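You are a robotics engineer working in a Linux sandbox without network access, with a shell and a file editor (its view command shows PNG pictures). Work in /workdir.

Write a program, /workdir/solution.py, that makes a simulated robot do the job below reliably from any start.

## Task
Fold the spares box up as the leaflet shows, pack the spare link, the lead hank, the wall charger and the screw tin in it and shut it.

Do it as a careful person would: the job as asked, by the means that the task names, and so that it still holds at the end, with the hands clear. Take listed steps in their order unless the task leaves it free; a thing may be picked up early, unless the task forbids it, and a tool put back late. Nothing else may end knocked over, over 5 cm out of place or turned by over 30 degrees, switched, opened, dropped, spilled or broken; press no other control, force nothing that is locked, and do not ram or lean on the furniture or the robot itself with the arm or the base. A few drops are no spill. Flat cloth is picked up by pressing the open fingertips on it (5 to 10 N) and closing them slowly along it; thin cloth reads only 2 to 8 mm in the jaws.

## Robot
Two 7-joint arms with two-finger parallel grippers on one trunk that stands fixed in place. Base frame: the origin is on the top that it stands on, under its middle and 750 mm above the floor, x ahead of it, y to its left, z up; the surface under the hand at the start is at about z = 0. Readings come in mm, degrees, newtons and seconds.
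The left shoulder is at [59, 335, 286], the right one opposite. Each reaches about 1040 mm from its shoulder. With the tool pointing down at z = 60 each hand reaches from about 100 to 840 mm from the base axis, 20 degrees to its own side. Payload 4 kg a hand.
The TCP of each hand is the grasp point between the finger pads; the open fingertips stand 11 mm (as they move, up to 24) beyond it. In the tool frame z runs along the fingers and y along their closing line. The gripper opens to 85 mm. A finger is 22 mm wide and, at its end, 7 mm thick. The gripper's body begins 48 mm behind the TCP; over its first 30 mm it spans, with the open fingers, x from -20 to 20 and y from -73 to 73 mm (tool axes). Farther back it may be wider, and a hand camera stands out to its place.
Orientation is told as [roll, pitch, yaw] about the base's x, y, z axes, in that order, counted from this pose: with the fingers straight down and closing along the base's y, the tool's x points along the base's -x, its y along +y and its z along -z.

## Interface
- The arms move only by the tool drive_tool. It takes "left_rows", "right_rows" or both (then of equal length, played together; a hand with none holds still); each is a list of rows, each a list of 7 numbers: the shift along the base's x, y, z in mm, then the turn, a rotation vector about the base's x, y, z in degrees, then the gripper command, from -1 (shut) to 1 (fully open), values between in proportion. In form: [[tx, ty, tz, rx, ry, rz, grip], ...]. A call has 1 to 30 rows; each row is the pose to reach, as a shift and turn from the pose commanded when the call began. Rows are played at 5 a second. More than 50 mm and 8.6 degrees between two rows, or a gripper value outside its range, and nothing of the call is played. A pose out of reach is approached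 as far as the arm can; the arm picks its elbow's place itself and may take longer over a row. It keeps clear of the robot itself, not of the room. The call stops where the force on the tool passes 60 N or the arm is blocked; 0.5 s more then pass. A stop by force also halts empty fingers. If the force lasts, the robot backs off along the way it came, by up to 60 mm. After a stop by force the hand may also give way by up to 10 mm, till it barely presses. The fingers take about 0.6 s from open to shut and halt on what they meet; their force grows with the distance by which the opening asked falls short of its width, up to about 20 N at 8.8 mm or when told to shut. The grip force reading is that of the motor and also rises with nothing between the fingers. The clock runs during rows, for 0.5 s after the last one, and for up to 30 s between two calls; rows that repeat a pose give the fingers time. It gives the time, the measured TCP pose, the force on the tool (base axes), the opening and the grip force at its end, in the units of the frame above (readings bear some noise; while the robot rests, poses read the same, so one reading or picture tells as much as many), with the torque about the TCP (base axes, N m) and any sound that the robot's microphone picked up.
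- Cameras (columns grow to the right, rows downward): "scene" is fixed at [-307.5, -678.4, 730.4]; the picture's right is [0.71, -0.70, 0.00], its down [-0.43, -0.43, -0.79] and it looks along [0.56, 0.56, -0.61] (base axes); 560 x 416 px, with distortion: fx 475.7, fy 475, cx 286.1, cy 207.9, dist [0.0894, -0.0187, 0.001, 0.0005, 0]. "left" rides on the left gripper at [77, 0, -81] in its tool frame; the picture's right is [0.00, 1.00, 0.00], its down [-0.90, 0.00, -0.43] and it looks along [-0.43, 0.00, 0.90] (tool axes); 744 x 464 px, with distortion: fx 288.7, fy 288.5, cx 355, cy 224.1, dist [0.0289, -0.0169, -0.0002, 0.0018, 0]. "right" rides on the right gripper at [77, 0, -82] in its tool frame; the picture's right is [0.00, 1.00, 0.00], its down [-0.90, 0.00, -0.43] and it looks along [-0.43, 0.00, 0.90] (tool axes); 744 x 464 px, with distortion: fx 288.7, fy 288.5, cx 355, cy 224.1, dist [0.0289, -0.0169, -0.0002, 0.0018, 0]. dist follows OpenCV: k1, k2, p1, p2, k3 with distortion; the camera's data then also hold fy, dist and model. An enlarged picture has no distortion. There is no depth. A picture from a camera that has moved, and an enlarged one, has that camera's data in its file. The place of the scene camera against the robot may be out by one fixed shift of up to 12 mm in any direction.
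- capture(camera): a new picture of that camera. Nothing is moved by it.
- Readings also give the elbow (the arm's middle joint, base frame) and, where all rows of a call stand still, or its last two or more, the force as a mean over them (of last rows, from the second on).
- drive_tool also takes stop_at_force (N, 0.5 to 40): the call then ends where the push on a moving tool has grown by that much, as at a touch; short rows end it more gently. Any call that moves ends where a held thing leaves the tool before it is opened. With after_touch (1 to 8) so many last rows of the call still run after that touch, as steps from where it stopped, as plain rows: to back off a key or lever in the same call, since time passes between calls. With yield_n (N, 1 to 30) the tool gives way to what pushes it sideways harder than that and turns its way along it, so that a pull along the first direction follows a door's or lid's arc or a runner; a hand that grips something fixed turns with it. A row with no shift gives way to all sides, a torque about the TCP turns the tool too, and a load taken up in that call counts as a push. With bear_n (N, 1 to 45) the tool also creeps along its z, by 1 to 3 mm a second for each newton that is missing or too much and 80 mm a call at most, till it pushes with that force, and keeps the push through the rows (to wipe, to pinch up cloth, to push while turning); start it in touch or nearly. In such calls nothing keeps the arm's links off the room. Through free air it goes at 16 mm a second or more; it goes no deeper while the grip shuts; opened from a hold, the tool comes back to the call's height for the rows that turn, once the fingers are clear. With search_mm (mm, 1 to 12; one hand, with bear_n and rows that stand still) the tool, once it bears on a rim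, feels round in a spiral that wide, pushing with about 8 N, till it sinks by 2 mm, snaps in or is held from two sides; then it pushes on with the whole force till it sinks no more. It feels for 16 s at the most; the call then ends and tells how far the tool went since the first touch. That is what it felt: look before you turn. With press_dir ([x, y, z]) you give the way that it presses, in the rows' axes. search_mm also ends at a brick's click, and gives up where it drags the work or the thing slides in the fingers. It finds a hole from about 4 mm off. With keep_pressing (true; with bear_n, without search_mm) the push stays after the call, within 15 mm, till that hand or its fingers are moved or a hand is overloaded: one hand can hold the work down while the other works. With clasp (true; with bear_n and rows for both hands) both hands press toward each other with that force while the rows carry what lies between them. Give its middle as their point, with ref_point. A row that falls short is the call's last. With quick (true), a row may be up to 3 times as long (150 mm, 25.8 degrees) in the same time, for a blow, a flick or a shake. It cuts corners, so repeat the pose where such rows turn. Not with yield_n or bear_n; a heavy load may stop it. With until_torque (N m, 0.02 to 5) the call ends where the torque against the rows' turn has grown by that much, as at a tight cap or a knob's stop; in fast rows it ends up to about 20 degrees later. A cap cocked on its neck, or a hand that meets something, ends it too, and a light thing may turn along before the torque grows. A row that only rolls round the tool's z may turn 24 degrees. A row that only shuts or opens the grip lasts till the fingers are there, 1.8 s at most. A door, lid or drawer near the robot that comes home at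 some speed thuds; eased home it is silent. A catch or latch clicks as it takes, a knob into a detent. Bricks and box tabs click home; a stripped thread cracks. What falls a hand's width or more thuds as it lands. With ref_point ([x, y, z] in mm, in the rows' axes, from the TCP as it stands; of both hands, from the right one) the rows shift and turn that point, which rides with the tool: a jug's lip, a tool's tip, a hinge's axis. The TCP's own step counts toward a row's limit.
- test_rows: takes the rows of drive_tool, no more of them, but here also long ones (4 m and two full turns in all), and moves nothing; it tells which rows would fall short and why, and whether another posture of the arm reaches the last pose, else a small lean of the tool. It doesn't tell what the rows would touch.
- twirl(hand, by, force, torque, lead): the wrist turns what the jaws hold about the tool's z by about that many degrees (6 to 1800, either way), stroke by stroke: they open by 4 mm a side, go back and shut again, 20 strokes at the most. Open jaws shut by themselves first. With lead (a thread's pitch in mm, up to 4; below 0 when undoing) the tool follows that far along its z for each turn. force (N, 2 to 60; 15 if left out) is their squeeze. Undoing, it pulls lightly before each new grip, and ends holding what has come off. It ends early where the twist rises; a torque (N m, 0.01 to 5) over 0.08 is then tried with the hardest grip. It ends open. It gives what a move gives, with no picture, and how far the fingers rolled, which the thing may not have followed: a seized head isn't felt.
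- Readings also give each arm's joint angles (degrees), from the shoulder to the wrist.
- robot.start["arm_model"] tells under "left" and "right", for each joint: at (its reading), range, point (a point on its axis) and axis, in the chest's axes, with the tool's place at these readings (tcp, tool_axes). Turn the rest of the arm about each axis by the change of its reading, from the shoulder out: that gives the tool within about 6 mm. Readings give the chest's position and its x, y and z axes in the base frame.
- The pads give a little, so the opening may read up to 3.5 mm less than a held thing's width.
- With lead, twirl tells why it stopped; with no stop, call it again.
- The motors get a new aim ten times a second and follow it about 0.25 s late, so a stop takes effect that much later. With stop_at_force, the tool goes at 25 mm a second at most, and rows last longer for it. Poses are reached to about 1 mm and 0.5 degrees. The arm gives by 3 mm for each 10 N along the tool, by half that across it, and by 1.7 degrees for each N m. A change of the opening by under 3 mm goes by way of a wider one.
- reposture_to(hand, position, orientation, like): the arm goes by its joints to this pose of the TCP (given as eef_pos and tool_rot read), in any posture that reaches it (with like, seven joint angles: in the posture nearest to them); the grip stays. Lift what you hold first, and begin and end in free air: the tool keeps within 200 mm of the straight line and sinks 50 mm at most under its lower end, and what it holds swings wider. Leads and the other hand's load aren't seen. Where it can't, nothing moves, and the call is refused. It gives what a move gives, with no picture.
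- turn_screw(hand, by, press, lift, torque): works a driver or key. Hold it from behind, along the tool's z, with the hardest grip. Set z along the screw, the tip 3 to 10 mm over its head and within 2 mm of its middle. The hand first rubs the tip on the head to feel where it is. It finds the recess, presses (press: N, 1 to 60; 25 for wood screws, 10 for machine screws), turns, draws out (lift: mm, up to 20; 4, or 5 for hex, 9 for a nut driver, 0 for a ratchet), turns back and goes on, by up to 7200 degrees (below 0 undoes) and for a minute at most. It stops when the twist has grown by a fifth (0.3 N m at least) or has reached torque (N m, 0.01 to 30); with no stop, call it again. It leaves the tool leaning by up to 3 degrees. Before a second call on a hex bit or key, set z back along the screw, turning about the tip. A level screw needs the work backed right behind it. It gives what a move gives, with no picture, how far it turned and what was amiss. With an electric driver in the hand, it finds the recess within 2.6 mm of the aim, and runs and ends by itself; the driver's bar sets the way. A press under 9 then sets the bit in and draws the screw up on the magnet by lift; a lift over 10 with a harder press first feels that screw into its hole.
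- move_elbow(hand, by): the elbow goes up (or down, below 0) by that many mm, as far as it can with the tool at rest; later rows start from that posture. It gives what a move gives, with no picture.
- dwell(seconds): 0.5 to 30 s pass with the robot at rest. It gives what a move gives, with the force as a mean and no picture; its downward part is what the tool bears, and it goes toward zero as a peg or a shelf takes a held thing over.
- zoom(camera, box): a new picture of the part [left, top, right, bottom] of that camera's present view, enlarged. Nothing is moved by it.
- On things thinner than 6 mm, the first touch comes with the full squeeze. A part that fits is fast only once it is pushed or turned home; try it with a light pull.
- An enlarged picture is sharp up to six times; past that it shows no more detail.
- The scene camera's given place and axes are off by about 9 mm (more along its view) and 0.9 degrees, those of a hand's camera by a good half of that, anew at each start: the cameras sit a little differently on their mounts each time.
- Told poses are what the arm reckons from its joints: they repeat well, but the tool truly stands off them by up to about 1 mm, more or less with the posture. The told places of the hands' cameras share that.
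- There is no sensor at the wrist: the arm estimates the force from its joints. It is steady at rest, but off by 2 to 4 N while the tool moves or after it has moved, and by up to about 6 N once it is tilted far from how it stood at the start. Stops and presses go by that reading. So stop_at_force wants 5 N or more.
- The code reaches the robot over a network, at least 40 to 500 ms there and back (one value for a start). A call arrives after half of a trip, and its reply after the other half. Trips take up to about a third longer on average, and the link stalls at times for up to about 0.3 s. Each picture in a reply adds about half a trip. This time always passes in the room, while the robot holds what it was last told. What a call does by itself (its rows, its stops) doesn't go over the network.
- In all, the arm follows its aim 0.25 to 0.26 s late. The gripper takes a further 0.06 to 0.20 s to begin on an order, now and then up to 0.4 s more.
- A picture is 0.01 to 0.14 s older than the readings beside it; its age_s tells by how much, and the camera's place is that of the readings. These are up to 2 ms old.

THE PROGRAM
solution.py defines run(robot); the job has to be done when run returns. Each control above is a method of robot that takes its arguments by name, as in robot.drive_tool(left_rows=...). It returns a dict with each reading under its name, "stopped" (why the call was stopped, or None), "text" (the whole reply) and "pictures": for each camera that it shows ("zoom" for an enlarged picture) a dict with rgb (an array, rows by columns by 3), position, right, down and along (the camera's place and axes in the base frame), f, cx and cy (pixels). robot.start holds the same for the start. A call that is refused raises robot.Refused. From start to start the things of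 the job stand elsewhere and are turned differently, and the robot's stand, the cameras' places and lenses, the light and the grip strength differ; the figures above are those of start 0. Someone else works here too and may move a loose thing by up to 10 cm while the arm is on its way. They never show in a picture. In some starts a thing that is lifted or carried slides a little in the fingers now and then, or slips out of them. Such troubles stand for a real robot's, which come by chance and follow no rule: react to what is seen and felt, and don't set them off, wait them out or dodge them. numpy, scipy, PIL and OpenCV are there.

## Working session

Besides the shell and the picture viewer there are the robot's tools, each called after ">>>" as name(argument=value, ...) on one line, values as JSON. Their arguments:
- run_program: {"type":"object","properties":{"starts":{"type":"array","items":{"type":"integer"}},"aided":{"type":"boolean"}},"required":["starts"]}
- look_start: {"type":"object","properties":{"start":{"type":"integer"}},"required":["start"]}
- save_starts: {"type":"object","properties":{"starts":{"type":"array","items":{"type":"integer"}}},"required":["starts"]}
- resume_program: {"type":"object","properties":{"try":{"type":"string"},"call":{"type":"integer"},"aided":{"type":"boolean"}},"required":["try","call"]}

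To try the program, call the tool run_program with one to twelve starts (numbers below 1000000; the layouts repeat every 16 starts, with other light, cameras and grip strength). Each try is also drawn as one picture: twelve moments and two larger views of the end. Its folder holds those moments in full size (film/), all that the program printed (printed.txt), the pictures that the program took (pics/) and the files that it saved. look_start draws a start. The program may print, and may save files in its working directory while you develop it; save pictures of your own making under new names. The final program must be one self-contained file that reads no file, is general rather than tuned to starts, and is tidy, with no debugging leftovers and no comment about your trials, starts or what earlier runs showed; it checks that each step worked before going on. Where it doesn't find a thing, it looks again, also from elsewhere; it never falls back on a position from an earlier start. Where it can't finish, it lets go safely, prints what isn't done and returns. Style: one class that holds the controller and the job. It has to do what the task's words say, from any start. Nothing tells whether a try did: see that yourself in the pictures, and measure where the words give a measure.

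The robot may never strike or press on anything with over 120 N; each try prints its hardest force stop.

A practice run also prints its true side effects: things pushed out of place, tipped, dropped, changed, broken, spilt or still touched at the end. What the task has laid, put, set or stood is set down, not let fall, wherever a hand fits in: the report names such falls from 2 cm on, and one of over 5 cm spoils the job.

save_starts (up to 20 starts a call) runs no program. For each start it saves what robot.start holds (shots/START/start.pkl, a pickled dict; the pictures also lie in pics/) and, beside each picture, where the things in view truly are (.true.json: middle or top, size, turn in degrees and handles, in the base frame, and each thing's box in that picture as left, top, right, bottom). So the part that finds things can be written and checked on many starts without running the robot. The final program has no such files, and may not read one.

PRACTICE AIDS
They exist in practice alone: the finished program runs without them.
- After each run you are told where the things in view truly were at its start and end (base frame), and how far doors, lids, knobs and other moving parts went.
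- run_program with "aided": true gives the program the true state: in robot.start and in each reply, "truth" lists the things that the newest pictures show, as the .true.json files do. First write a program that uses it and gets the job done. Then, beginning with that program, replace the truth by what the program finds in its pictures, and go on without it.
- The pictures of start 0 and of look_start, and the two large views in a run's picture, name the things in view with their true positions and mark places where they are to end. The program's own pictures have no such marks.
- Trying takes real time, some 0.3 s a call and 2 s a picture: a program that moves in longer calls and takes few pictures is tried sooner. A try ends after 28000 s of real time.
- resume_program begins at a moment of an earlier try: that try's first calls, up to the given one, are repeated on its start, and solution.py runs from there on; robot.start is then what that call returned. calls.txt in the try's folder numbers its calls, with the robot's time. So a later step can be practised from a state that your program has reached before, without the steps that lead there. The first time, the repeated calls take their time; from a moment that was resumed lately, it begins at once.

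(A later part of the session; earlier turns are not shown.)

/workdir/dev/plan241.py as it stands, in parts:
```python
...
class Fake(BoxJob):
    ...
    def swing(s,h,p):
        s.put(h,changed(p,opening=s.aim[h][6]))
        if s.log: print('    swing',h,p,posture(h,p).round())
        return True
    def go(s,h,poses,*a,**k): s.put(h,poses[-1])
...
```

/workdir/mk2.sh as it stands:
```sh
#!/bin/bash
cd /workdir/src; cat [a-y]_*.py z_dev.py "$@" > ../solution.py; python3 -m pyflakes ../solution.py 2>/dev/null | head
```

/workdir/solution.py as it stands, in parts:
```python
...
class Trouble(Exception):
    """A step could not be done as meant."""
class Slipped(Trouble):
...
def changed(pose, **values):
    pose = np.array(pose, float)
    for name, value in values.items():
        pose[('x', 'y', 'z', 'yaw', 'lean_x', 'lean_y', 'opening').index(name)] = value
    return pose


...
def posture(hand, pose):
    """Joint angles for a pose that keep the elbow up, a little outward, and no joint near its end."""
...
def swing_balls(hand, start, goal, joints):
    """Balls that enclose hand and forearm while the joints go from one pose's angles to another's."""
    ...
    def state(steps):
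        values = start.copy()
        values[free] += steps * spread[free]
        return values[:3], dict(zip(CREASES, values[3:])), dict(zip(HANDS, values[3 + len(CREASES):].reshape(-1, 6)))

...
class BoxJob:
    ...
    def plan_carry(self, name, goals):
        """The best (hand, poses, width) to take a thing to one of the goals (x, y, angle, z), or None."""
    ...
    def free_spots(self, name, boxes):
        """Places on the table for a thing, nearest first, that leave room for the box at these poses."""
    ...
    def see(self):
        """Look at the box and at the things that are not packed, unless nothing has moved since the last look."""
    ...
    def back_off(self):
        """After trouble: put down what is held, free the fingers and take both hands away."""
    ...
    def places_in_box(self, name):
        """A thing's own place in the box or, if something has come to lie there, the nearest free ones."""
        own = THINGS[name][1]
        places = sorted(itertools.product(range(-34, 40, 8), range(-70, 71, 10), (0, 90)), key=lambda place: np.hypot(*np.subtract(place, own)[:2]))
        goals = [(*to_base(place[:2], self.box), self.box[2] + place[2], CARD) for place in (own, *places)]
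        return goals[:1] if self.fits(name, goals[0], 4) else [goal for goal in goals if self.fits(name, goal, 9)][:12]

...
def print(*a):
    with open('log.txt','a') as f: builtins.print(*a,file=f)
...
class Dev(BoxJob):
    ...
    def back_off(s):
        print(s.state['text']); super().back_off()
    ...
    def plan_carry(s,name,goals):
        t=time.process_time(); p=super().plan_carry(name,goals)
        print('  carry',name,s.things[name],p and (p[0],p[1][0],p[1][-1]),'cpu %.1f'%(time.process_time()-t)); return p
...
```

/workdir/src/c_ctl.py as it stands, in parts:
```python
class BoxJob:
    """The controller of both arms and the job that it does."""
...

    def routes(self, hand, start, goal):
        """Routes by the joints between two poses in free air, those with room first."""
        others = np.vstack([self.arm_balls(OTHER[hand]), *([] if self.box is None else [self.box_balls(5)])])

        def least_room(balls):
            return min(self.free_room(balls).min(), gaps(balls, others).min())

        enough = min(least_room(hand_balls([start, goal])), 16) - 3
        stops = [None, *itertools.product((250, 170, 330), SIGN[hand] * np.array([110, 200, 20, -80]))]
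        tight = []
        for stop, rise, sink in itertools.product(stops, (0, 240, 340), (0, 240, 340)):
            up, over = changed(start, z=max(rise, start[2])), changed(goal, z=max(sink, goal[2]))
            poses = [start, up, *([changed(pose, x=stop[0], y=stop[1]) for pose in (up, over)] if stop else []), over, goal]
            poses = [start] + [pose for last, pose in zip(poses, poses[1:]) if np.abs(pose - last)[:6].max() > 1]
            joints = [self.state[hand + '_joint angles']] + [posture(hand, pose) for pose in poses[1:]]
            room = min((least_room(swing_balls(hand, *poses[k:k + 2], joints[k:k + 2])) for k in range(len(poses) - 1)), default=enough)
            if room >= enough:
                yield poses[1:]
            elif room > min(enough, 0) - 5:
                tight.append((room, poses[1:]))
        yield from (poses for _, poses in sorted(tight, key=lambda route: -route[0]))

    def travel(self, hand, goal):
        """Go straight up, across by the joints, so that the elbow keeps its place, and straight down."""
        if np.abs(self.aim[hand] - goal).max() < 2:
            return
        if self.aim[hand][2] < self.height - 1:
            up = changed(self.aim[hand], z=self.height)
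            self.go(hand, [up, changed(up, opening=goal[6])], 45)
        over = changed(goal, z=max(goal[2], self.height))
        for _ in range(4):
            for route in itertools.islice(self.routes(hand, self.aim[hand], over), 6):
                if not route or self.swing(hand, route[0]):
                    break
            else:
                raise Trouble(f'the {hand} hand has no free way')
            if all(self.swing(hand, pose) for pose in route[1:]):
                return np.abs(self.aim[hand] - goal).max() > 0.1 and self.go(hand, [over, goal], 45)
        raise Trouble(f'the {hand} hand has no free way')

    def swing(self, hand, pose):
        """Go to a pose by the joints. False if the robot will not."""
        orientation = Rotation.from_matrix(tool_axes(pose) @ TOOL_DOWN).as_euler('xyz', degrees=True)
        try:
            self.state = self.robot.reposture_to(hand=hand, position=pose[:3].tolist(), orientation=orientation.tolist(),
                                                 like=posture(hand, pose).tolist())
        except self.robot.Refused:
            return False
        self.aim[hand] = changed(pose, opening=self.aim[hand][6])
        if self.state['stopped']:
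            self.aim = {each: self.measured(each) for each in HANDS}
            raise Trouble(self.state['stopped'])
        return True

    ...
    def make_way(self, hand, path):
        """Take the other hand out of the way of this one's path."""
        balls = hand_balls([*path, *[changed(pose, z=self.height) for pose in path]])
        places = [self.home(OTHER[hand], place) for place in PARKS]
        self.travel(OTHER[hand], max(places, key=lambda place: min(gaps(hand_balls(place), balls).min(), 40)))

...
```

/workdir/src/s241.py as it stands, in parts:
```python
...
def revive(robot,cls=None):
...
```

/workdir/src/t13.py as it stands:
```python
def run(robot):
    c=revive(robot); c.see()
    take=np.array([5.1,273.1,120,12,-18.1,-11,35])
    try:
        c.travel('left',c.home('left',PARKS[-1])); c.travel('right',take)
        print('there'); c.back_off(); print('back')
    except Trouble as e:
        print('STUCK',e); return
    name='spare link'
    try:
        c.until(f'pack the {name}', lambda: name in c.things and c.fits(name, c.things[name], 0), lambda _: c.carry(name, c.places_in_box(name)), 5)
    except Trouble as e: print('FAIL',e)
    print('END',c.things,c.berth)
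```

>>> resume_program(try="101_start241", call=399, aided=true)

```text
start 241: the program ran to its end; ended at 952 s after 53 calls; force stops 0; side effects: none; picture: runs/102_start241/film.png
truly, at the start (base frame, mm): spares box middle [195.0, 44.0, 2.0], turned -90.0 degrees; spare link middle [9.0, 217.0, 8.0], turned 17.0 degrees; spares box inside top [196.0, 44.0, 3.0], turned -90.0 degrees; lead hank middle [255.0, 259.0, 11.0], turned 26.0 degrees; wall charger middle [68.0, -147.0, 11.0], turned -50.0 degrees; screw tin middle [149.0, -161.0, 9.0], turned -74.0 degrees; spares box right lid wing middle [363.0, -63.0, 2.0], turned to 0.0 degrees (shut 90.0, open 0.0); box leaflet middle [340.0, -305.0, 133.0], turned -92.0 degrees; spares box right back ear middle [279.0, -72.0, 2.0], turned to 0.0 degrees (shut 90.0, open 0.0); spares box lid middle [361.0, 43.0, 2.0], turned to -0.0 degrees (shut 90.0, open 0.0); spares box lid flap middle [437.0, 43.0, 2.0], turned to 0.0 degrees (shut 90.0, open 0.0); spares box back wall middle [280.0, 44.0, 2.0], turned to -0.0 degrees (shut 90.0, open 0.0); spares box right side middle [194.0, -71.0, 2.0], turned to 0.0 degrees (shut 90.0, open 0.0); spares box left lid wing middle [364.0, 149.0, 2.0], turned to 0.0 degrees (shut 90.0, open 0.0); spares box left back ear middle [280.0, 159.0, 2.0], turned to 0.0 degrees (shut 90.0, open 0.0); spares box right front ear middle [107.0, -71.0, 2.0], turned to 0.0 degrees (shut 90.0, open 0.0)
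truly, at the end (base frame, mm): spares box middle [154.0, 86.0, 2.0], turned -85.0 degrees; spare link middle [191.0, 62.0, 11.0], turned -84.0 degrees; spares box inside top [155.0, 87.0, 3.0], turned -85.0 degrees; lead hank middle [255.0, 259.0, 11.0], turned 26.0 degrees; wall charger middle [68.0, -147.0, 11.0], turned -50.0 degrees; screw tin middle [149.0, -161.0, 9.0], turned -74.0 degrees; box leaflet middle [340.0, -305.0, 133.0], turned -92.0 degrees; spares box left back ear middle [211.0, 166.0, 20.0], turned to 89.2 degrees (shut 90.0, open 0.0); spares box left side middle [146.0, 183.0, 21.0], turned to 89.6 degrees (shut 90.0, open 0.0); spares box wall top middle [90.0, 81.0, 40.0], turned to 87.8 degrees (shut 90.0, open 0.0); spares box left lid wing middle [314.0, 201.0, 12.0], turned to 46.9 degrees (shut 90.0, open 0.0); spares box back wall middle [239.0, 93.0, 2.0], turned to 0.0 degrees (shut 90.0, open 0.0); spares box inner wall middle [94.0, 82.0, 21.0], turned to 91.1 degrees (shut 90.0, open 0.0); spares box front wall middle [87.0, 81.0, 21.0], turned to 89.2 degrees (shut 90.0, open 0.0); spares box right back ear middle [223.0, 17.0, 21.0], turned to 88.7 degrees (shut 90.0, open 0.0); spares box lid middle [319.0, 99.0, 2.0], turned to 0.1 degrees (shut 90.0, open 0.0)
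truly, parts that move: spares box right lid wing turns from 90 (shut) to 0 (open) degrees: 0 at the start, 0 to 81.1 on the way, 39.9 at the end; spares box right back ear turns from 90 (shut) to 0 (open) degrees: 0 at the start, -71.9 to 172 on the way, 88.7 at the end; spares box lid turns from 90 (shut) to 0 (open) degrees: -0 at the start, -0.1 to 0.2 on the way, 0.1 at the end; spares box lid flap turns from 90 (shut) to 0 (open) degrees: 0 at the start, 0 to 172 on the way, 90.3 at the end; spares box back wall turns from 90 (shut) to 0 (open) degrees: -0 at the start, -0.4 to 0.4 on the way, 0 at the end; spares box right side turns from 90 (shut) to 0 (open) degrees: 0 at the start, 0 to 159.8 on the way, 88.9 at the end; spares box left lid wing turns from 90 (shut) to 0 (open) degrees: 0 at the start, 0 to 93.6 on the way, 46.9 at the end; spares box left back ear turns from 90 (shut) to 0 (open) degrees: 0 at the start, -76.7 to 172 on the way, 89.2 at the end
```

```bash
cd /workdir; cut -c1-260 runs/102_start241/log.txt
```

```text
  seen [153.2  85.3   4.7] err [-0.5 -1.2  0. ] q 0.85 h1=90/89 h2=90/88 h3=90/91 SL=90/90 eLF=90/90 eLB=90/89 WL=46/47 eRB=90/89
  THINGS {'spare link': array([ 0., -4., -1.])} missing []
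 877 l swing True [210. 190. 330.   0.] -> [300. 400. 400.  55.   0.   0.] dt 5.8 e [ 0.1  0.6 -0.1  0.1  0.1  0.1] dq [ 1.  0.  1. -0.  0.  0.  0.]
 879 r swing True [ 210. -190.  330.   -0.] -> [ 170. -110.  330.   -0.   12.   -0.] dt 2.1 e [-0.1  0.2  0.   0.  -0.1  0.1] dq [-9.  0. -8. -0. -0.  0.  1.]
 881 r swing True [ 170. -110.  330.   -0.] -> [ 170.  -110.   240.    12.   -18.1  -11. ] dt 2.6 e [-0.1  0.2 -0.1 -0.  -0.3  0. ] dq [ 0.  0.  0. -0.  0.  0. -1.]
 885 r swing True [ 170. -110.  240.   12.] -> [  5.1 273.1 240.   12.  -18.1 -11. ] dt 3.9 e [ 0.   0.4 -0.5  0.3 -0.1  0.2] dq [ 1.  1.  1. -1. -0. -0.  1.]
 887 r swing True [  5.1 273.1 240.   12. ] -> [  5.1 273.1 140.   12.  -18.1 -11. ] dt 1.4 e [ 0.1 -0.2 -0.4 -0.1 -0.1  0.1] dq [ 0.  1.  0. -1. -0.  0.  0.]
 888 r p(-132,200,120) e(0,0,0) F(1,-1,0) w35 g0   >> SL=90 SR=89 WL=47 WR=40 eLB=89 eLF=90 eRB=89 eRF=90 h1=89 h2=88 h3=91 box[153.6  86.4   4.5]
there
time: 888.1
left_eef_pos: [300.2, 400.4, 399.7]
left_tool_rot: [0.0, 0.1, 55.1]
left_wrist_force: [-1.9, -1.8, -1.1]
left_wrist_torque: [0.4, -0.25, -0.15]
left_gripper_width: 0.0
left_grip_force: 28.9
left_joint angles: [-15.0, -8.7, 1.3, 97.4, 0.2, 91.4, 141.2]
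left_elbow: [-2.9, 318.9, 701.9]
right_eef_pos: [5.2, 273.4, 120.4]
right_tool_rot: [7.2, -20.0, 10.6]
right_wrist_force: [0.7, -0.5, 0.2]
right_wrist_torque: [0.08, 0.13, 0.01]
right_gripper_width: 35.0
right_grip_force: 0.0
right_joint angles: [94.3, 48.0, -20.8, 76.2, 42.5, 60.4, 61.2]
right_elbow: [41.9, -18.9, 568.9]
right joints allow a turn about the tool's z of: [0.0, -70.0]
chest position: [0.1, 0.3, 285.9]
chest axes: [[1.0, 0.0, 0.0], [0.0, 1.0, 0.0], [0.0, 0.0, 1.0]]
 890 r p(-133,199,140) e(-0,0,0) F(-1,-1,-0) w0 g29   >> 
REFUSED reposture_to it found no way there; nothing moved
 890 r swing False [  5.1 273.1 140.   12. ] -> [ 170.  -110.   140.    12.   -18.1  -11. ] dt 0.0 e [-165.1  383.2    0.3   -0.1   -0.     0.1] dq [  9.  44. -22. -75.  -8.  40.   1.]
REFUSED reposture_to it found no way there; nothing moved
 890 r swing False [  5.1 273.1 140.   12. ] -> [ 170.  -110.   140.    12.   -18.1  -11. ] dt 0.0 e [-165.1  383.2    0.3   -0.1   -0.     0.1] dq [  9.  44. -22. -75.  -8.  40.   1.]
REFUSED reposture_to it found no way there; nothing moved
 890 r swing False [  5.1 273.1 140.   12. ] -> [ 170.  -110.   140.    12.   -18.1  -11. ] dt 0.0 e [-165.1  383.2    0.3   -0.1   -0.     0.1] dq [  9.  44. -22. -75.  -8.  40.   1.]
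REFUSED reposture_to it found no way there; nothing moved
 890 r swing False [  5.1 273.1 140.   12. ] -> [  5.1 273.1 240.   12.  -18.1 -11. ] dt 0.0 e [ -0.2   0.1 -99.7  -0.1  -0.    0.1] dq [  0.   6.   2.   8.   5. -12.  -8.]
 892 r swing True [  5.1 273.1 140.   12. ] -> [  5.1 273.1 240.   12.  -18.1 -11. ] dt 2.1 e [-0.4  0.2  0.6  0.  -0.  -0.1] dq [-0.  1. -1. -1.  1.  0. -0.]
 896 r swing True [  5.1 273.1 240.   12. ] -> [ 170.  -110.   240.    12.   -18.1  -11. ] dt 3.8 e [-0.4 -0.3 -0.2  0.1 -0.  -0. ] dq [ 1. -0.  1.  0.  0.  0. -0.]
 898 r swing True [ 170. -110.  240.   12.] -> [ 170. -110.  330.   -0.   12.   -0.] dt 2.7 e [ 0.4  0.2 -0.1  0.   0.   0. ] dq [ 3. -0.  3. -0.  0.  0.  0.]
 900 r swing True [ 170. -110.  330.   -0.] -> [ 210. -190.  330.   -0.   12.   -0.] dt 1.6 e [-0.3 -0.4 -0.3 -0.1 -0.  -0.1] dq [-1. -0. -0.  0. -0.  0.  0.]
 903 l swing True [300. 400. 400.  55.] -> [210. 190. 330.   0.  12.   0.] dt 2.9 e [-0.5  0.2 -0.3  0.   0.  -0. ] dq [-2. -0. -1.  0. -0.  0.  0.]
back
== pack the spare link call 20
  seen [153.3  85.3   4.7] err [-0.4 -1.2  0. ] q 0.85 h1=90/89 h2=90/88 h3=90/91 SL=90/90 eLF=90/90 eLB=90/89 WL=47/47 SR=90/89 eRF=90/90 eRB=90/89 WR=40/40
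  THINGS {'spare link': array([ 0., -4., -1.])} missing []
  carry spare link [ 40 283  12] ('right', array([ -2. , 268.1,  30.5,  12. ,  -6.9, -15.8,  19. ]), array([180.8, 106.8,  32.5, -85.3, -14.8,   8.8,  19. ])) cpu 2.8
 911 l swing True [210. 190. 330.   0.] -> [300. 300. 350.  30.   0.   0.] dt 7.9 e [ 0.3  0.2  0.4 -0.2 -0.2  0.1] dq [ 1. -0.  1. -0.  0.  0.  0.]
 913 r swing True [ 210. -190.  330.   -0.] -> [ 170. -110.  330.   -0.   12.   -0.] dt 2.2 e [ 0.2  0.1 -0.1  0.  -0.1  0.1] dq [-3.  0. -2. -0.  0.  0.  0.]
REFUSED reposture_to it found no way there; nothing moved
 913 r swing False [ 170. -110.  330.   -0.] -> [ 170.  -110.   140.    12.    -6.9  -15.8] dt 0.0 e [  0.2   0.1 189.9 -12.   18.8  15.9] dq [-13.  -3.  -2. -43.  -3.  71.  -6.]
REFUSED reposture_to it found no way there; nothing moved
 913 r swing False [ 170. -110.  330.   -0.] -> [ 170.  -110.   140.    12.    -6.9  -15.8] dt 0.0 e [  0.2   0.1 189.9 -12.   18.8  15.9] dq [-13.  -3.  -2. -43.  -3.  71.  -6.]
REFUSED reposture_to it found no way there; nothing moved
 913 r swing False [ 170. -110.  330.   -0.] -> [ 170.  -110.   140.    12.    -6.9  -15.8] dt 0.0 e [  0.2   0.1 189.9 -12.   18.8  15.9] dq [-13.  -3.  -2. -43.  -3.  71.  -6.]
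 915 r swing True [ 170. -110.  330.   -0.] -> [ 170. -110.  340.   -0.   12.   -0.] dt 1.6 e [-0.1  0.  -0.2  0.  -0.1  0. ] dq [-3.  0. -2. -0. -0.  0.  0.]
REFUSED reposture_to it found no way there; nothing moved
 915 r swing False [ 170. -110.  340.   -0.] -> [ 170.  -110.   140.    12.    -6.9  -15.8] dt 0.0 e [ -0.1   0.  199.8 -12.   18.8  15.8] dq [-13.  -3.  -2. -45.  -3.  73.  -6.]
REFUSED reposture_to it found no way there; nothing moved
 915 r swing False [ 170. -110.  340.   -0.] -> [ 170.  -110.   140.    12.    -6.9  -15.8] dt 0.0 e [ -0.1   0.  199.8 -12.   18.8  15.8] dq [-13.  -3.  -2. -45.  -3.  73.  -6.]
REFUSED reposture_to it found no way there; nothing moved
 915 r swing False [ 170. -110.  340.   -0.] -> [ 170.  -110.   140.    12.    -6.9  -15.8] dt 0.0 e [ -0.1   0.  199.8 -12.   18.8  15.8] dq [-13.  -3.  -2. -45.  -3.  73.  -6.]
REFUSED reposture_to it found no way there; nothing moved
 915 r swing False [ 170. -110.  340.   -0.] -> [ 170.  -110.   140.    12.    -6.9  -15.8] dt 0.0 e [ -0.1   0.  199.8 -12.   18.8  15.8] dq [-13.  -3.  -2. -45.  -3.  73.  -6.]
 917 r swing True [ 170. -110.  340.   -0.] -> [170. -20. 340.  -0.  12.  -0.] dt 2.4 e [-0.3  0.1 -0.1  0.  -0.   0.1] dq [ 0.  0.  0. -0.  0.  0.  0.]
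 921 r swing True [170. -20. 340.  -0.] -> [170.  -20.  140.   12.   -6.9 -15.8] dt 4.2 e [-0.2  0.  -0.3 -0.1 -0.  -0. ] dq [-2.  0. -2. -0.  1.  0. -1.]
 924 r swing True [170. -20. 140.  12.] -> [ -2.  268.1 140.   12.   -6.9 -15.8] dt 3.2 e [-0.3  0.5  0.1 -0.1  0.2  0.1] dq [-0.  1. -1. -1.  0.  0.  0.]
 926 r p(-140,194,120) e(-0,-0,0) F(1,-0,0) w35 g0   >> flap=90
 927 r p(-141,195,56) e(-1,0,-0) F(1,-1,1) w35 g0   >> 
 929 r p(-140,195,30) e(-0,0,-0) F(1,-1,2) w35 g0   >> 
 931 r p(-140,195,32) e(-0,0,1) F(-0,-0,4) w20 g36   >> 
 935 r p(29,20,79) e(0,0,0) F(-1,-0,-0) w20 g36   >> 
 936 r p(29,19,56) e(-0,-0,-0) F(0,-0,1) w20 g36   >> 
 937 r p(29,19,35) e(0,-0,3) F(-0,-2,10) w20 g35   >> 
 939 r p(29,18,35) e(0,-1,3) F(-0,-0,2) w31 g0   >> 
 941 r p(29,19,140) e(-0,-1,-0) F(0,0,-0) w0 g26   >> 
 949 r swing True [180.8 106.8 140.  -85.3] -> [ 210. -190.  330.   -0.   12.   -0.] dt 8.2 e [ 0.1 -0.1 -0.5 -0.2  0.2 -0. ] dq [ 0.  0.  0. -0.  0.  0.  0.]
 951 l swing True [300. 300. 350.  30.] -> [210. 190. 330.   0.  12.   0.] dt 2.0 e [ 0.2 -0.2  0.   0.1  0.1 -0.1] dq [-2.  0. -1. -0. -0.  0.  0.]
  seen [153.4  85.3   4.6] err [-0.3 -1.1  0. ] q 0.86 h1=90/89 h2=90/88 h3=90/91 flap=91/90 SL=90/90 eLF=90/90 eLB=90/89 WL=47/47 SR=90/89 eRF=90/90 eRB=90/89 WR=40/40
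END {'spare link': array([190,  61,  96]), 'lead hank': array([253, 256,  28]), 'wall charger': array([  69, -147,  130]), 'screw tin': array([ 149, -161,    0])} 4
```

```bash
cd /workdir; python3 - <<'EOF'
p='src/c_ctl.py'; s=open(p).read()
old='''    def routes(self, hand, start, goal):
        """Routes by the joints between two poses in free air, those with room first."""
'''
new='''    def route(self, hand, start, goal, refused):
        """A route by the joints between two poses in free air that has room and no refused swing, or None."""
'''
assert old in s; s=s.replace(old,new)
old=s[s.index("        tight = []\n"):s.index("    def travel(self")]
new='''        best, top = None, min(enough, 0) - 5
        for stop, rise, sink in itertools.product(stops, (0, 240, 340), (0, 240, 340)):
            up, over = changed(start, z=max(rise, start[2])), changed(goal, z=max(sink, goal[2]))
            poses = [start, up, *([changed(pose, x=stop[0], y=stop[1]) for pose in (up, over)] if stop else []), over, goal]
            poses = [start] + [pose for last, pose in zip(poses, poses[1:]) if np.abs(pose - last)[:6].max() > 1]
            if any(np.abs(np.subtract(swing, other))[:, :6].max() < 2 for swing in zip(poses, poses[1:]) for other in refused):
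                continue
            joints = [self.state[hand + '_joint angles']] + [posture(hand, pose) for pose in poses[1:]]
            room = min((least_room(swing_balls(hand, *poses[k:k + 2], joints[k:k + 2])) for k in range(len(poses) - 1)), default=enough)
            if room >= enough:
                return poses[1:]
            if room > top:
                best, top = poses[1:], room
        return best

'''
s=s.replace(old,new)
old=s[s.index("        for _ in range(4):\n            for route in itertools.islice"):s.index("    def swing(self")]
new='''        refused = []
        while len(refused) < 16 and (route := self.route(hand, self.aim[hand], over, refused)) is not None:
            for pose in route:
                if not self.swing(hand, pose):
                    refused.append((self.aim[hand], pose))
                    break
            else:
                if np.abs(self.aim[hand] - goal).max() > 0.1:
                    self.go(hand, [over, goal], 45)
                return
        raise Trouble(f'the {hand} hand has no free way')

'''
s=s.replace(old,new)
open(p,'w').write(s)
open('src/t13.py','w').write('''def run(robot):
    c=revive(robot); c.see(); c.verbose=False
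    real=dict(c.things)
    cases=[('spare link',(40,284,12),1),('spare link',(40,284,12),2),('lead hank',(41,-251,178),0),('lead hank',(41,-251,178),1),('lead hank',(20,-240,170),0),
           ('wall charger',(-20,-250,40),0),('screw tin',(-30,200,0),0),('screw tin',(135,-325,0),0),('wall charger',(-40,-120,10),0),('spare link',(-50,150,60),0),('spare link',(150,340,80),0)]
    for name,pose,skip in cases:
        c.things={**real,name:np.array(pose,float)}; c.shunned=[]; print('=====',name,pose,'t',c.state['time'])
        if name!='wall charger': c.things['wall charger']=real['wall charger']
        try:
            for _ in range(skip+1):
                plan=c.plan_carry(name,c.places_in_box(name)) or c.plan_carry(name,c.free_spots(name,[c.box]))
                if plan: c.shunned.append((plan[0],plan[1][0].copy()))
            if not plan: print('NOPLAN'); continue
            hand,path,span=plan
            c.make_way(hand,path); c.travel(hand,changed(path[0],z=120,opening=span+16)); print('THERE')
        except Trouble as e: print('TROUBLE',e)
        for k in range(3):
            try: BoxJob.back_off(c); print('BACK'); break
            except Trouble as e: print('STUCK',e)
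        else: return
''')
EOF
grep -n "routes\|\.travel(" src/[a-y]_*.py | grep -v "^src/[a-y]_.*self.travel(" ; sed -n '/def route/,/def go_home/p' src/c_ctl.py; cd src; cat [a-y]_*.py > ../solution.py; cd ..; python3 dev/plan241.py | head -30; ./mk2.sh s241.py t13.py
```

```text
    def route(self, hand, start, goal, refused):
        """A route by the joints between two poses in free air that has room and no refused swing, or None."""
        others = np.vstack([self.arm_balls(OTHER[hand]), *([] if self.box is None else [self.box_balls(5)])])

        def least_room(balls):
            return min(self.free_room(balls).min(), gaps(balls, others).min())

        enough = min(least_room(hand_balls([start, goal])), 16) - 3
        stops = [None, *itertools.product((250, 170, 330), SIGN[hand] * np.array([110, 200, 20, -80]))]
        best, top = None, min(enough, 0) - 5
        for stop, rise, sink in itertools.product(stops, (0, 240, 340), (0, 240, 340)):
            up, over = changed(start, z=max(rise, start[2])), changed(goal, z=max(sink, goal[2]))
            poses = [start, up, *([changed(pose, x=stop[0], y=stop[1]) for pose in (up, over)] if stop else []), over, goal]
            poses = [start] + [pose for last, pose in zip(poses, poses[1:]) if np.abs(pose - last)[:6].max() > 1]
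            if any(np.abs(np.subtract(swing, other))[:, :6].max() < 2 for swing in zip(poses, poses[1:]) for other in refused):
                continue
            joints = [self.state[hand + '_joint angles']] + [posture(hand, pose) for pose in poses[1:]]
            room = min((least_room(swing_balls(hand, *poses[k:k + 2], joints[k:k + 2])) for k in range(len(poses) - 1)), default=enough)
            if room >= enough:
                return poses[1:]
            if room > top:
                best, top = poses[1:], room
        return best

    def travel(self, hand, goal):
        """Go straight up, across by the joints, so that the elbow keeps its place, and straight down."""
        if np.abs(self.aim[hand] - goal).max() < 2:
            return
        if self.aim[hand][2] < self.height - 1:
            up = changed(self.aim[hand], z=self.height)
            self.go(hand, [up, changed(up, opening=goal[6])], 45)
        over = changed(goal, z=max(goal[2], self.height))
        refused = []
        while len(refused) < 16 and (route := self.route(hand, self.aim[hand], over, refused)) is not None:
            for pose in route:
                if not self.swing(hand, pose):
                    refused.append((self.aim[hand], pose))
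                    break
            else:
                if np.abs(self.aim[hand] - goal).max() > 0.1:
                    self.go(hand, [over, goal], 45)
                return
        raise Trouble(f'the {hand} hand has no free way')

    def swing(self, hand, pose):
        """Go to a pose by the joints. False if the robot will not."""
        orientation = Rotation.from_matrix(tool_axes(pose) @ TOOL_DOWN).as_euler('xyz', degrees=True)
        try:
            self.state = self.robot.reposture_to(hand=hand, position=pose[:3].tolist(), orientation=orientation.tolist(),
                                                 like=posture(hand, pose).tolist())
        except self.robot.Refused:
            return False
        self.aim[hand] = changed(pose, opening=self.aim[hand][6])
        if self.state['stopped']:
            self.aim = {each: self.measured(each) for each in HANDS}
            raise Trouble(self.state['stopped'])
        return True

    def go_home(self, *hands):
[40, 283.5, 12] right take [ -2.  268.6  30.5  12.   -6.9 -15.8  19. ] u [-44.2  -5.8] drawn [  5.3 227.2  33.5  12.   -6.9 -15.8  19. ] put [180.9 106.9  32.5 -85.3 -14.8   8.8  19. ] 2.7s room [6. 6. 6. 6.]
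    swing left [300. 300. 350.  30.   0.   0.   0.] [  7. -10.   0. 107.   0.  82. 143.]
    swing right [ 170. -110.  330.   -0.   12.   -0.    0.] [ 52.  -3.   0. 107.  -9.  84. 130.]
    swing right [ 170.  -110.   140.    12.    -6.9  -15.8   35. ] [ 62.  -1.   0. 150.  -6.  13. 136.]
    swing right [ -2.  268.6 140.   12.   -6.9 -15.8  35. ] [ 87.  41. -24.  85.  36.  47.  66.]
   there
    swing right [ 170.  -110.   150.    12.    -6.9  -15.8   46. ] [ 62.  -3.   0. 149.  -5.  17. 135.]
    swing right [ 170. -110.  330.   -0.   12.   -0.    0.] [ 52.  -3.   0. 107.  -9.  84. 130.]
    swing right [ 210. -190.  330.   -0.   12.   -0.    0.] [ 33.  -7.   0. 110.  -7.  87. 148.]
    swing left [210. 190. 330.   0.  12.   0.   0.] [ 33.  -7.   0. 110.  -7.  87. 148.]
   home
[40, 283.5, 12] left take [ -0.7 274.9  27.5  12.  -33.3  -7.1  19. ] u [-41.6  -0. ] drawn [  6.6 233.5  30.5  12.  -33.3  -7.1  19. ] put [193.7  22.   29.5  94.7   2.8 -33.9  19. ] 2.6s room [0. 0. 0. 0.]
    swing right [ 300. -400.  400.  -55.    0.   -0.    0.] [-16.  -9.   0.  97.   0.  91. 141.]
    swing left [ -0.7 274.9 240.   12.  -33.3  -7.1  35. ] [158.   2.   0. 130.   5.  82.   7.]
    swing left [ -0.7 274.9 140.   12.  -33.3  -7.1  35. ] [125.  22. -42. 140.  16.  59. -14.]
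   there
    swing left [ -0.7 274.9 240.   12.  -33.3  -7.1  46. ] [158.   2.   0. 130.   5.  82.   7.]
    swing left [210. 190. 330.   0.  12.   0.   0.] [ 33.  -7.   0. 110.  -7.  87. 148.]
    swing right [ 210. -190.  330.   -0.   12.   -0.    0.] [ 33.  -7.   0. 110.  -7.  87. 148.]
   home
[41, 286, 12] right take [ -1.  271.1  30.5  12.   -6.9 -15.8  19. ] u [-44.2  -5.8] drawn [  6.3 229.7  33.5  12.   -6.9 -15.8  19. ] put [180.9 106.9  32.5 -85.3 -14.8   8.8  19. ] 2.9s room [3.3 3.3 3.3 3.3]
    swing left [300. 300. 350.  30.   0.   0.   0.] [  7. -10.   0. 107.   0.  82. 143.]
    swing right [ 170. -110.  330.   -0.   12.   -0.    0.] [ 52.  -3.   0. 107.  -9.  84. 130.]
    swing right [ 170.  -110.   140.    12.    -6.9  -15.8   35. ] [ 62.  -1.   0. 150.  -6.  13. 136.]
    swing right [ -1.  271.1 140.   12.   -6.9 -15.8  35. ] [ 87.  41. -24.  85.  36.  48.  66.]
   there
    swing right [ 170.  -110.   150.    12.    -6.9  -15.8   46. ] [ 62.  -3.   0. 149.  -5.  17. 135.]
    swing right [ 170. -110.  330.   -0.   12.   -0.    0.] [ 52.  -3.   0. 107.  -9.  84. 130.]
    swing right [ 210. -190.  330.   -0.   12.   -0.    0.] [ 33.  -7.   0. 110.  -7.  87. 148.]
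    swing left [210. 190. 330.   0.  12.   0.   0.] [ 33.  -7.   0. 110.  -7.  87. 148.]
```

>>> resume_program(try="101_start241", call=399, aided=true)

```text
start 241: the program ran to its end; ended at 1253 s after 101 calls; force stops 0; side effects: none; picture: runs/103_start241/film.png
truly, at the start (base frame, mm): spares box middle [195.0, 44.0, 2.0], turned -90.0 degrees; spare link middle [9.0, 217.0, 8.0], turned 17.0 degrees; spares box inside top [196.0, 44.0, 3.0], turned -90.0 degrees; lead hank middle [255.0, 259.0, 11.0], turned 26.0 degrees; wall charger middle [68.0, -147.0, 11.0], turned -50.0 degrees; screw tin middle [149.0, -161.0, 9.0], turned -74.0 degrees; spares box right lid wing middle [363.0, -63.0, 2.0], turned to 0.0 degrees (shut 90.0, open 0.0); box leaflet middle [340.0, -305.0, 133.0], turned -92.0 degrees; spares box right back ear middle [279.0, -72.0, 2.0], turned to 0.0 degrees (shut 90.0, open 0.0); spares box lid middle [361.0, 43.0, 2.0], turned to -0.0 degrees (shut 90.0, open 0.0); spares box lid flap middle [437.0, 43.0, 2.0], turned to 0.0 degrees (shut 90.0, open 0.0); spares box back wall middle [280.0, 44.0, 2.0], turned to -0.0 degrees (shut 90.0, open 0.0); spares box right side middle [194.0, -71.0, 2.0], turned to 0.0 degrees (shut 90.0, open 0.0); spares box left lid wing middle [364.0, 149.0, 2.0], turned to 0.0 degrees (shut 90.0, open 0.0); spares box left back ear middle [280.0, 159.0, 2.0], turned to 0.0 degrees (shut 90.0, open 0.0); spares box right front ear middle [107.0, -71.0, 2.0], turned to 0.0 degrees (shut 90.0, open 0.0)
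truly, at the end (base frame, mm): spares box middle [154.0, 86.0, 2.0], turned -85.0 degrees; spare link middle [40.0, 287.0, 8.0], turned 13.0 degrees; spares box inside top [155.0, 87.0, 3.0], turned -85.0 degrees; lead hank middle [255.0, 259.0, 11.0], turned 26.0 degrees; wall charger middle [68.0, -147.0, 11.0], turned -50.0 degrees; screw tin middle [149.0, -161.0, 9.0], turned -74.0 degrees; box leaflet middle [340.0, -305.0, 133.0], turned -92.0 degrees; spares box left back ear middle [211.0, 166.0, 21.0], turned to 89.2 degrees (shut 90.0, open 0.0); spares box left side middle [146.0, 183.0, 21.0], turned to 89.6 degrees (shut 90.0, open 0.0); spares box wall top middle [90.0, 81.0, 40.0], turned to 87.8 degrees (shut 90.0, open 0.0); spares box left lid wing middle [314.0, 201.0, 12.0], turned to 46.9 degrees (shut 90.0, open 0.0); spares box back wall middle [239.0, 93.0, 2.0], turned to -0.2 degrees (shut 90.0, open 0.0); spares box inner wall middle [94.0, 82.0, 21.0], turned to 91.1 degrees (shut 90.0, open 0.0); spares box front wall middle [87.0, 81.0, 21.0], turned to 89.2 degrees (shut 90.0, open 0.0); spares box right back ear middle [223.0, 17.0, 21.0], turned to 88.7 degrees (shut 90.0, open 0.0); spares box lid middle [319.0, 99.0, 2.0], turned to 0.1 degrees (shut 90.0, open 0.0)
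truly, parts that move: spares box right lid wing turns from 90 (shut) to 0 (open) degrees: 0 at the start, 0 to 39.9 on the way, 39.9 at the end; spares box right back ear turns from 90 (shut) to 0 (open) degrees: 0 at the start, 0 to 88.7 on the way, 88.7 at the end; spares box lid turns from 90 (shut) to 0 (open) degrees: -0 at the start, -0 to 0.1 on the way, 0.1 at the end; spares box lid flap turns from 90 (shut) to 0 (open) degrees: 0 at the start, 0 to 90.3 on the way, 90.3 at the end; spares box back wall turns from 90 (shut) to 0 (open) degrees: -0 at the start, -0.2 to -0 on the way, -0.2 at the end; spares box right side turns from 90 (shut) to 0 (open) degrees: 0 at the start, 0 to 88.9 on the way, 88.9 at the end; spares box left lid wing turns from 90 (shut) to 0 (open) degrees: 0 at the start, 0 to 46.9 on the way, 46.9 at the end; spares box left back ear turns from 90 (shut) to 0 (open) degrees: 0 at the start, 0 to 89.2 on the way, 89.2 at the end
```

```bash
cd /workdir; grep -v "^REFUSED" runs/103_start241/log.txt | sed -E 's/ dt .*//; s/ +/ /g' | cut -c1-130 | awk '/swing True/{t++; next} {if(t){printf "(%d ok) ",t; t=0}; print}'
```

```text
 seen [153.2 85.2 4.7] err [-0.5 -1.2 -0. ] q 0.85 h1=90/89 h2=90/88 h3=90/91 SL=90/90 eLB=90/89 WL=47/47 eRB=90/89
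 THINGS {'spare link': array([ 0., -4., -1.])} missing []
===== spare link (40, 284, 12) t 870.9
 carry spare link [ 40. 284. 12.] ('right', array([ -2. , 269.1, 30.5, 12. , -6.9, -15.8, 19. ]), array([180.7, 106.7, 32.5, -85.3
 carry spare link [ 40. 284. 12.] ('left', array([ -0.7, 275.4, 27.5, 12. , -33.3, -7.1, 19. ]), array([193.5, 21.7, 29.5, 94.7, 2
(3 ok) THERE
(3 ok) BACK
===== spare link (40, 284, 12) t 908.0
 carry spare link [ 40. 284. 12.] ('right', array([ -2. , 269.1, 30.5, 12. , -6.9, -15.8, 19. ]), array([180.7, 106.7, 32.5, -85.3
 carry spare link [ 40. 284. 12.] ('left', array([ -0.7, 275.4, 27.5, 12. , -33.3, -7.1, 19. ]), array([193.5, 21.7, 29.5, 94.7, 2
 carry spare link [ 40. 284. 12.] ('right', array([ -2. , 269.1, 30.5, 12. , -6.9, -15.8, 19. ]), array([180.7, 106.7, 32.5, -85.3
(2 ok)  920 r swing False [ 170. -110. 330. -0.] -> [ 170. -110. 140. 12. -6.9 -15.8]
(1 ok)  922 r swing False [ 170. -110. 340. -0.] -> [ 170. -110. 140. 12. -6.9 -15.8]
(3 ok) THERE
 934 r swing False [ -2. 269.1 140. 12. ] -> [ 170. -110. 140. 12. -6.9 -15.8]
(4 ok) BACK
===== lead hank (41, -251, 178) t 946.9
 carry lead hank [ 41. -251. 178.] ('left', array([ 9.3, -241.6, 32.4, 178. , -9.3, 21.3, 33. ]), array([183. , 132.5, 34.4, 4.7, 
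(2 ok)  954 l swing False [250. 110. 330. 0.] -> [250. 110. 140. 178. -9.3 21.3]
(1 ok)  955 l swing False [250. 110. 340. 0.] -> [250. 110. 140. 178. -9.3 21.3]
(1 ok)  957 l swing False [250. 200. 340. 0.] -> [250. 200. 140. 178. -9.3 21.3]
(3 ok) THERE
(3 ok) BACK
===== lead hank (41, -251, 178) t 996.0
 carry lead hank [ 41. -251. 178.] ('left', array([ 9.3, -241.6, 32.4, 178. , -9.3, 21.3, 33. ]), array([183. , 132.5, 34.4, 4.7, 
 carry lead hank [ 41. -251. 178.] ('left', array([ 5. , -249.7, 29.4, -2. , -20. , 0.7, 33. ]), array([186.3, 141.1, 31.4, 184.7,
(5 ok) THERE
(5 ok) BACK
===== lead hank (20, -240, 170) t 1030.6
 carry lead hank [ 20. -240. 170.] ('left', array([ 17. , -233.8, 31.3, 170. , -7.4, 15.5, 33. ]), array([154.9, 132.9, 33.3, 4.7,
(2 ok) THERE
(4 ok) BACK
===== wall charger (-20, -250, 40) t 1073.3
 carry wall charger [ -20. -250. 40.] ('left', array([ -17.5, -240.7, 31.3, 220. , 6.3, 23.6, 34. ]), array([150.6, 25. , 33.3, 94
(3 ok) THERE
(2 ok) BACK
===== screw tin (-30, 200, 0) t 1113.9
 carry screw tin [-30. 200. 0.] ('right', array([-28.6, 202.4, 29.1, -30. , 3.5, 6.1, 35. ]), array([142.9, 86.4, 31.1, -85.3, 7. 
(2 ok) THERE
(2 ok) BACK
===== screw tin (135, -325, 0) t 1135.7
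 carry screw tin [ 135. -325. 0.] ('left', array([ 142.7, -317.4, 29.3, 210. , 19.9, 19.6, 35. ]), array([143.7, 76. , 31.3, 94.7,
(2 ok) THERE
(2 ok) BACK
===== wall charger (-40, -120, 10) t 1171.8
 carry wall charger [ -40. -120. 10.] ('left', array([ -39.5, -122.8, 29.2, 10. , 1.2, -6.9, 34. ]), array([147.3, 32.6, 31.2, 94.
(2 ok) THERE
(2 ok) BACK
===== spare link (-50, 150, 60) t 1190.4
 carry spare link [-50. 150. 60.] ('right', array([ -50. , 150. , 28.3, -120. , 0. , 0. , 19. ]), array([190.1, 63.2, 30.3, -85.3,
(2 ok) THERE
(2 ok) BACK
===== spare link (150, 340, 80) t 1224.1
 carry spare link [150. 340. 80.] ('left', array([155.4, 355.2, 27.4, 260. , 14. , 39.2, 19. ]), array([188.7, 47.1, 29.4, 94.7, -
(2 ok) THERE
(2 ok) BACK
```

```bash
cd /workdir/src; cat [a-y]_*.py > ../solution.py; cd ..; cp solution.py src_bak12/final_v6.py; python3 -c "import solution"; awk 'length>150' solution.py | wc -l; diff src_bak12/final_v5.py solution.py
```

```text
0
782,783c782,783
<     def routes(self, hand, start, goal):
<         """Routes by the joints between two poses in free air, those with room first."""
---
>     def route(self, hand, start, goal, refused):
>         """A route by the joints between two poses in free air that has room and no refused swing, or None."""
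791c791
<         tight = []
---
>         best, top = None, min(enough, 0) - 5
795a796,797
>             if any(np.abs(np.subtract(swing, other))[:, :6].max() < 2 for swing in zip(poses, poses[1:]) for other in refused):
>                 continue
799,802c801,804
<                 yield poses[1:]
<             elif room > min(enough, 0) - 5:
<                 tight.append((room, poses[1:]))
<         yield from (poses for _, poses in sorted(tight, key=lambda route: -route[0]))
---
>                 return poses[1:]
>             if room > top:
>                 best, top = poses[1:], room
>         return best
812,814c814,818
<         for _ in range(4):
<             for route in itertools.islice(self.routes(hand, self.aim[hand], over), 6):
<                 if not route or self.swing(hand, route[0]):
---
>         refused = []
>         while len(refused) < 16 and (route := self.route(hand, self.aim[hand], over, refused)) is not None:
>             for pose in route:
>                 if not self.swing(hand, pose):
>                     refused.append((self.aim[hand], pose))
817,819c821,823
<                 raise Trouble(f'the {hand} hand has no free way')
<             if all(self.swing(hand, pose) for pose in route[1:]):
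<                 return np.abs(self.aim[hand] - goal).max() > 0.1 and self.go(hand, [over, goal], 45)
---
>                 if np.abs(self.aim[hand] - goal).max() > 0.1:
>                     self.go(hand, [over, goal], 45)
>                 return
1323c1327
<             grips = [(u, a, width) for a in (0, 180) for u in (0, 14, -14, 28, -28)]
---
>             grips = [(u, a, width) for a in (0, 180) for u in (0, 14, -14, 28, -28, 40, -40) if abs(u) < length / 2 - 12]
1337c1341,1342
<             cost = 0.3 * abs(lean[0]) + 0.7 * abs(lean[1]) + 0.3 * abs(u) + 0.01 * np.linalg.norm(self.home(hand)[:2] - take[:2])
---
>             cost = 0.3 * abs(lean[0]) + 0.7 * abs(lean[1]) + 0.01 * np.linalg.norm(self.home(hand)[:2] - take[:2])
>             cost += np.interp(abs(u), (0, 28, 40), (0, 8.4, 20))
1384c1389
<             if clear < (FAINT if shift < 25 else 1):
---
>             if clear < (FAINT / 2 if shift < 8 else FAINT if shift < 25 else 1):      # the robot may hide much of it
1559,1563c1564,1569
<             if self.aim[hand][2] < self.height + 40 and widths[hand] > 1:
<                 on_card = not self.load and self.box is not None and outside(self.aim[hand], self.box, (400, 2 * SIDE + 40)) < 0
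<                 self.go(hand, [changed(self.measured(hand), opening=min(widths[hand] + (36 if on_card else 11), 85))] * 4)
<             if self.aim[hand][2] < self.height + 40:
<                 self.go(hand, [changed(self.aim[hand], z=max(self.aim[hand][2] + 30, self.height))])
---
>             on_card = not self.load and self.box is not None and outside(self.aim[hand], self.box, (480, 2 * SIDE + 40)) < 0
>             if self.aim[hand][2] < (self.height + 40 if on_card else 100):
>                 if widths[hand] > 1:
>                     self.go(hand, [changed(self.measured(hand), opening=min(widths[hand] + (36 if on_card else 11), 85))] * 4)
>                 up = changed(self.aim[hand], z=max(self.aim[hand][2] + 30, self.height))
>                 self.go(hand, [up] if on_card else [up, changed(up, opening=0)])
```

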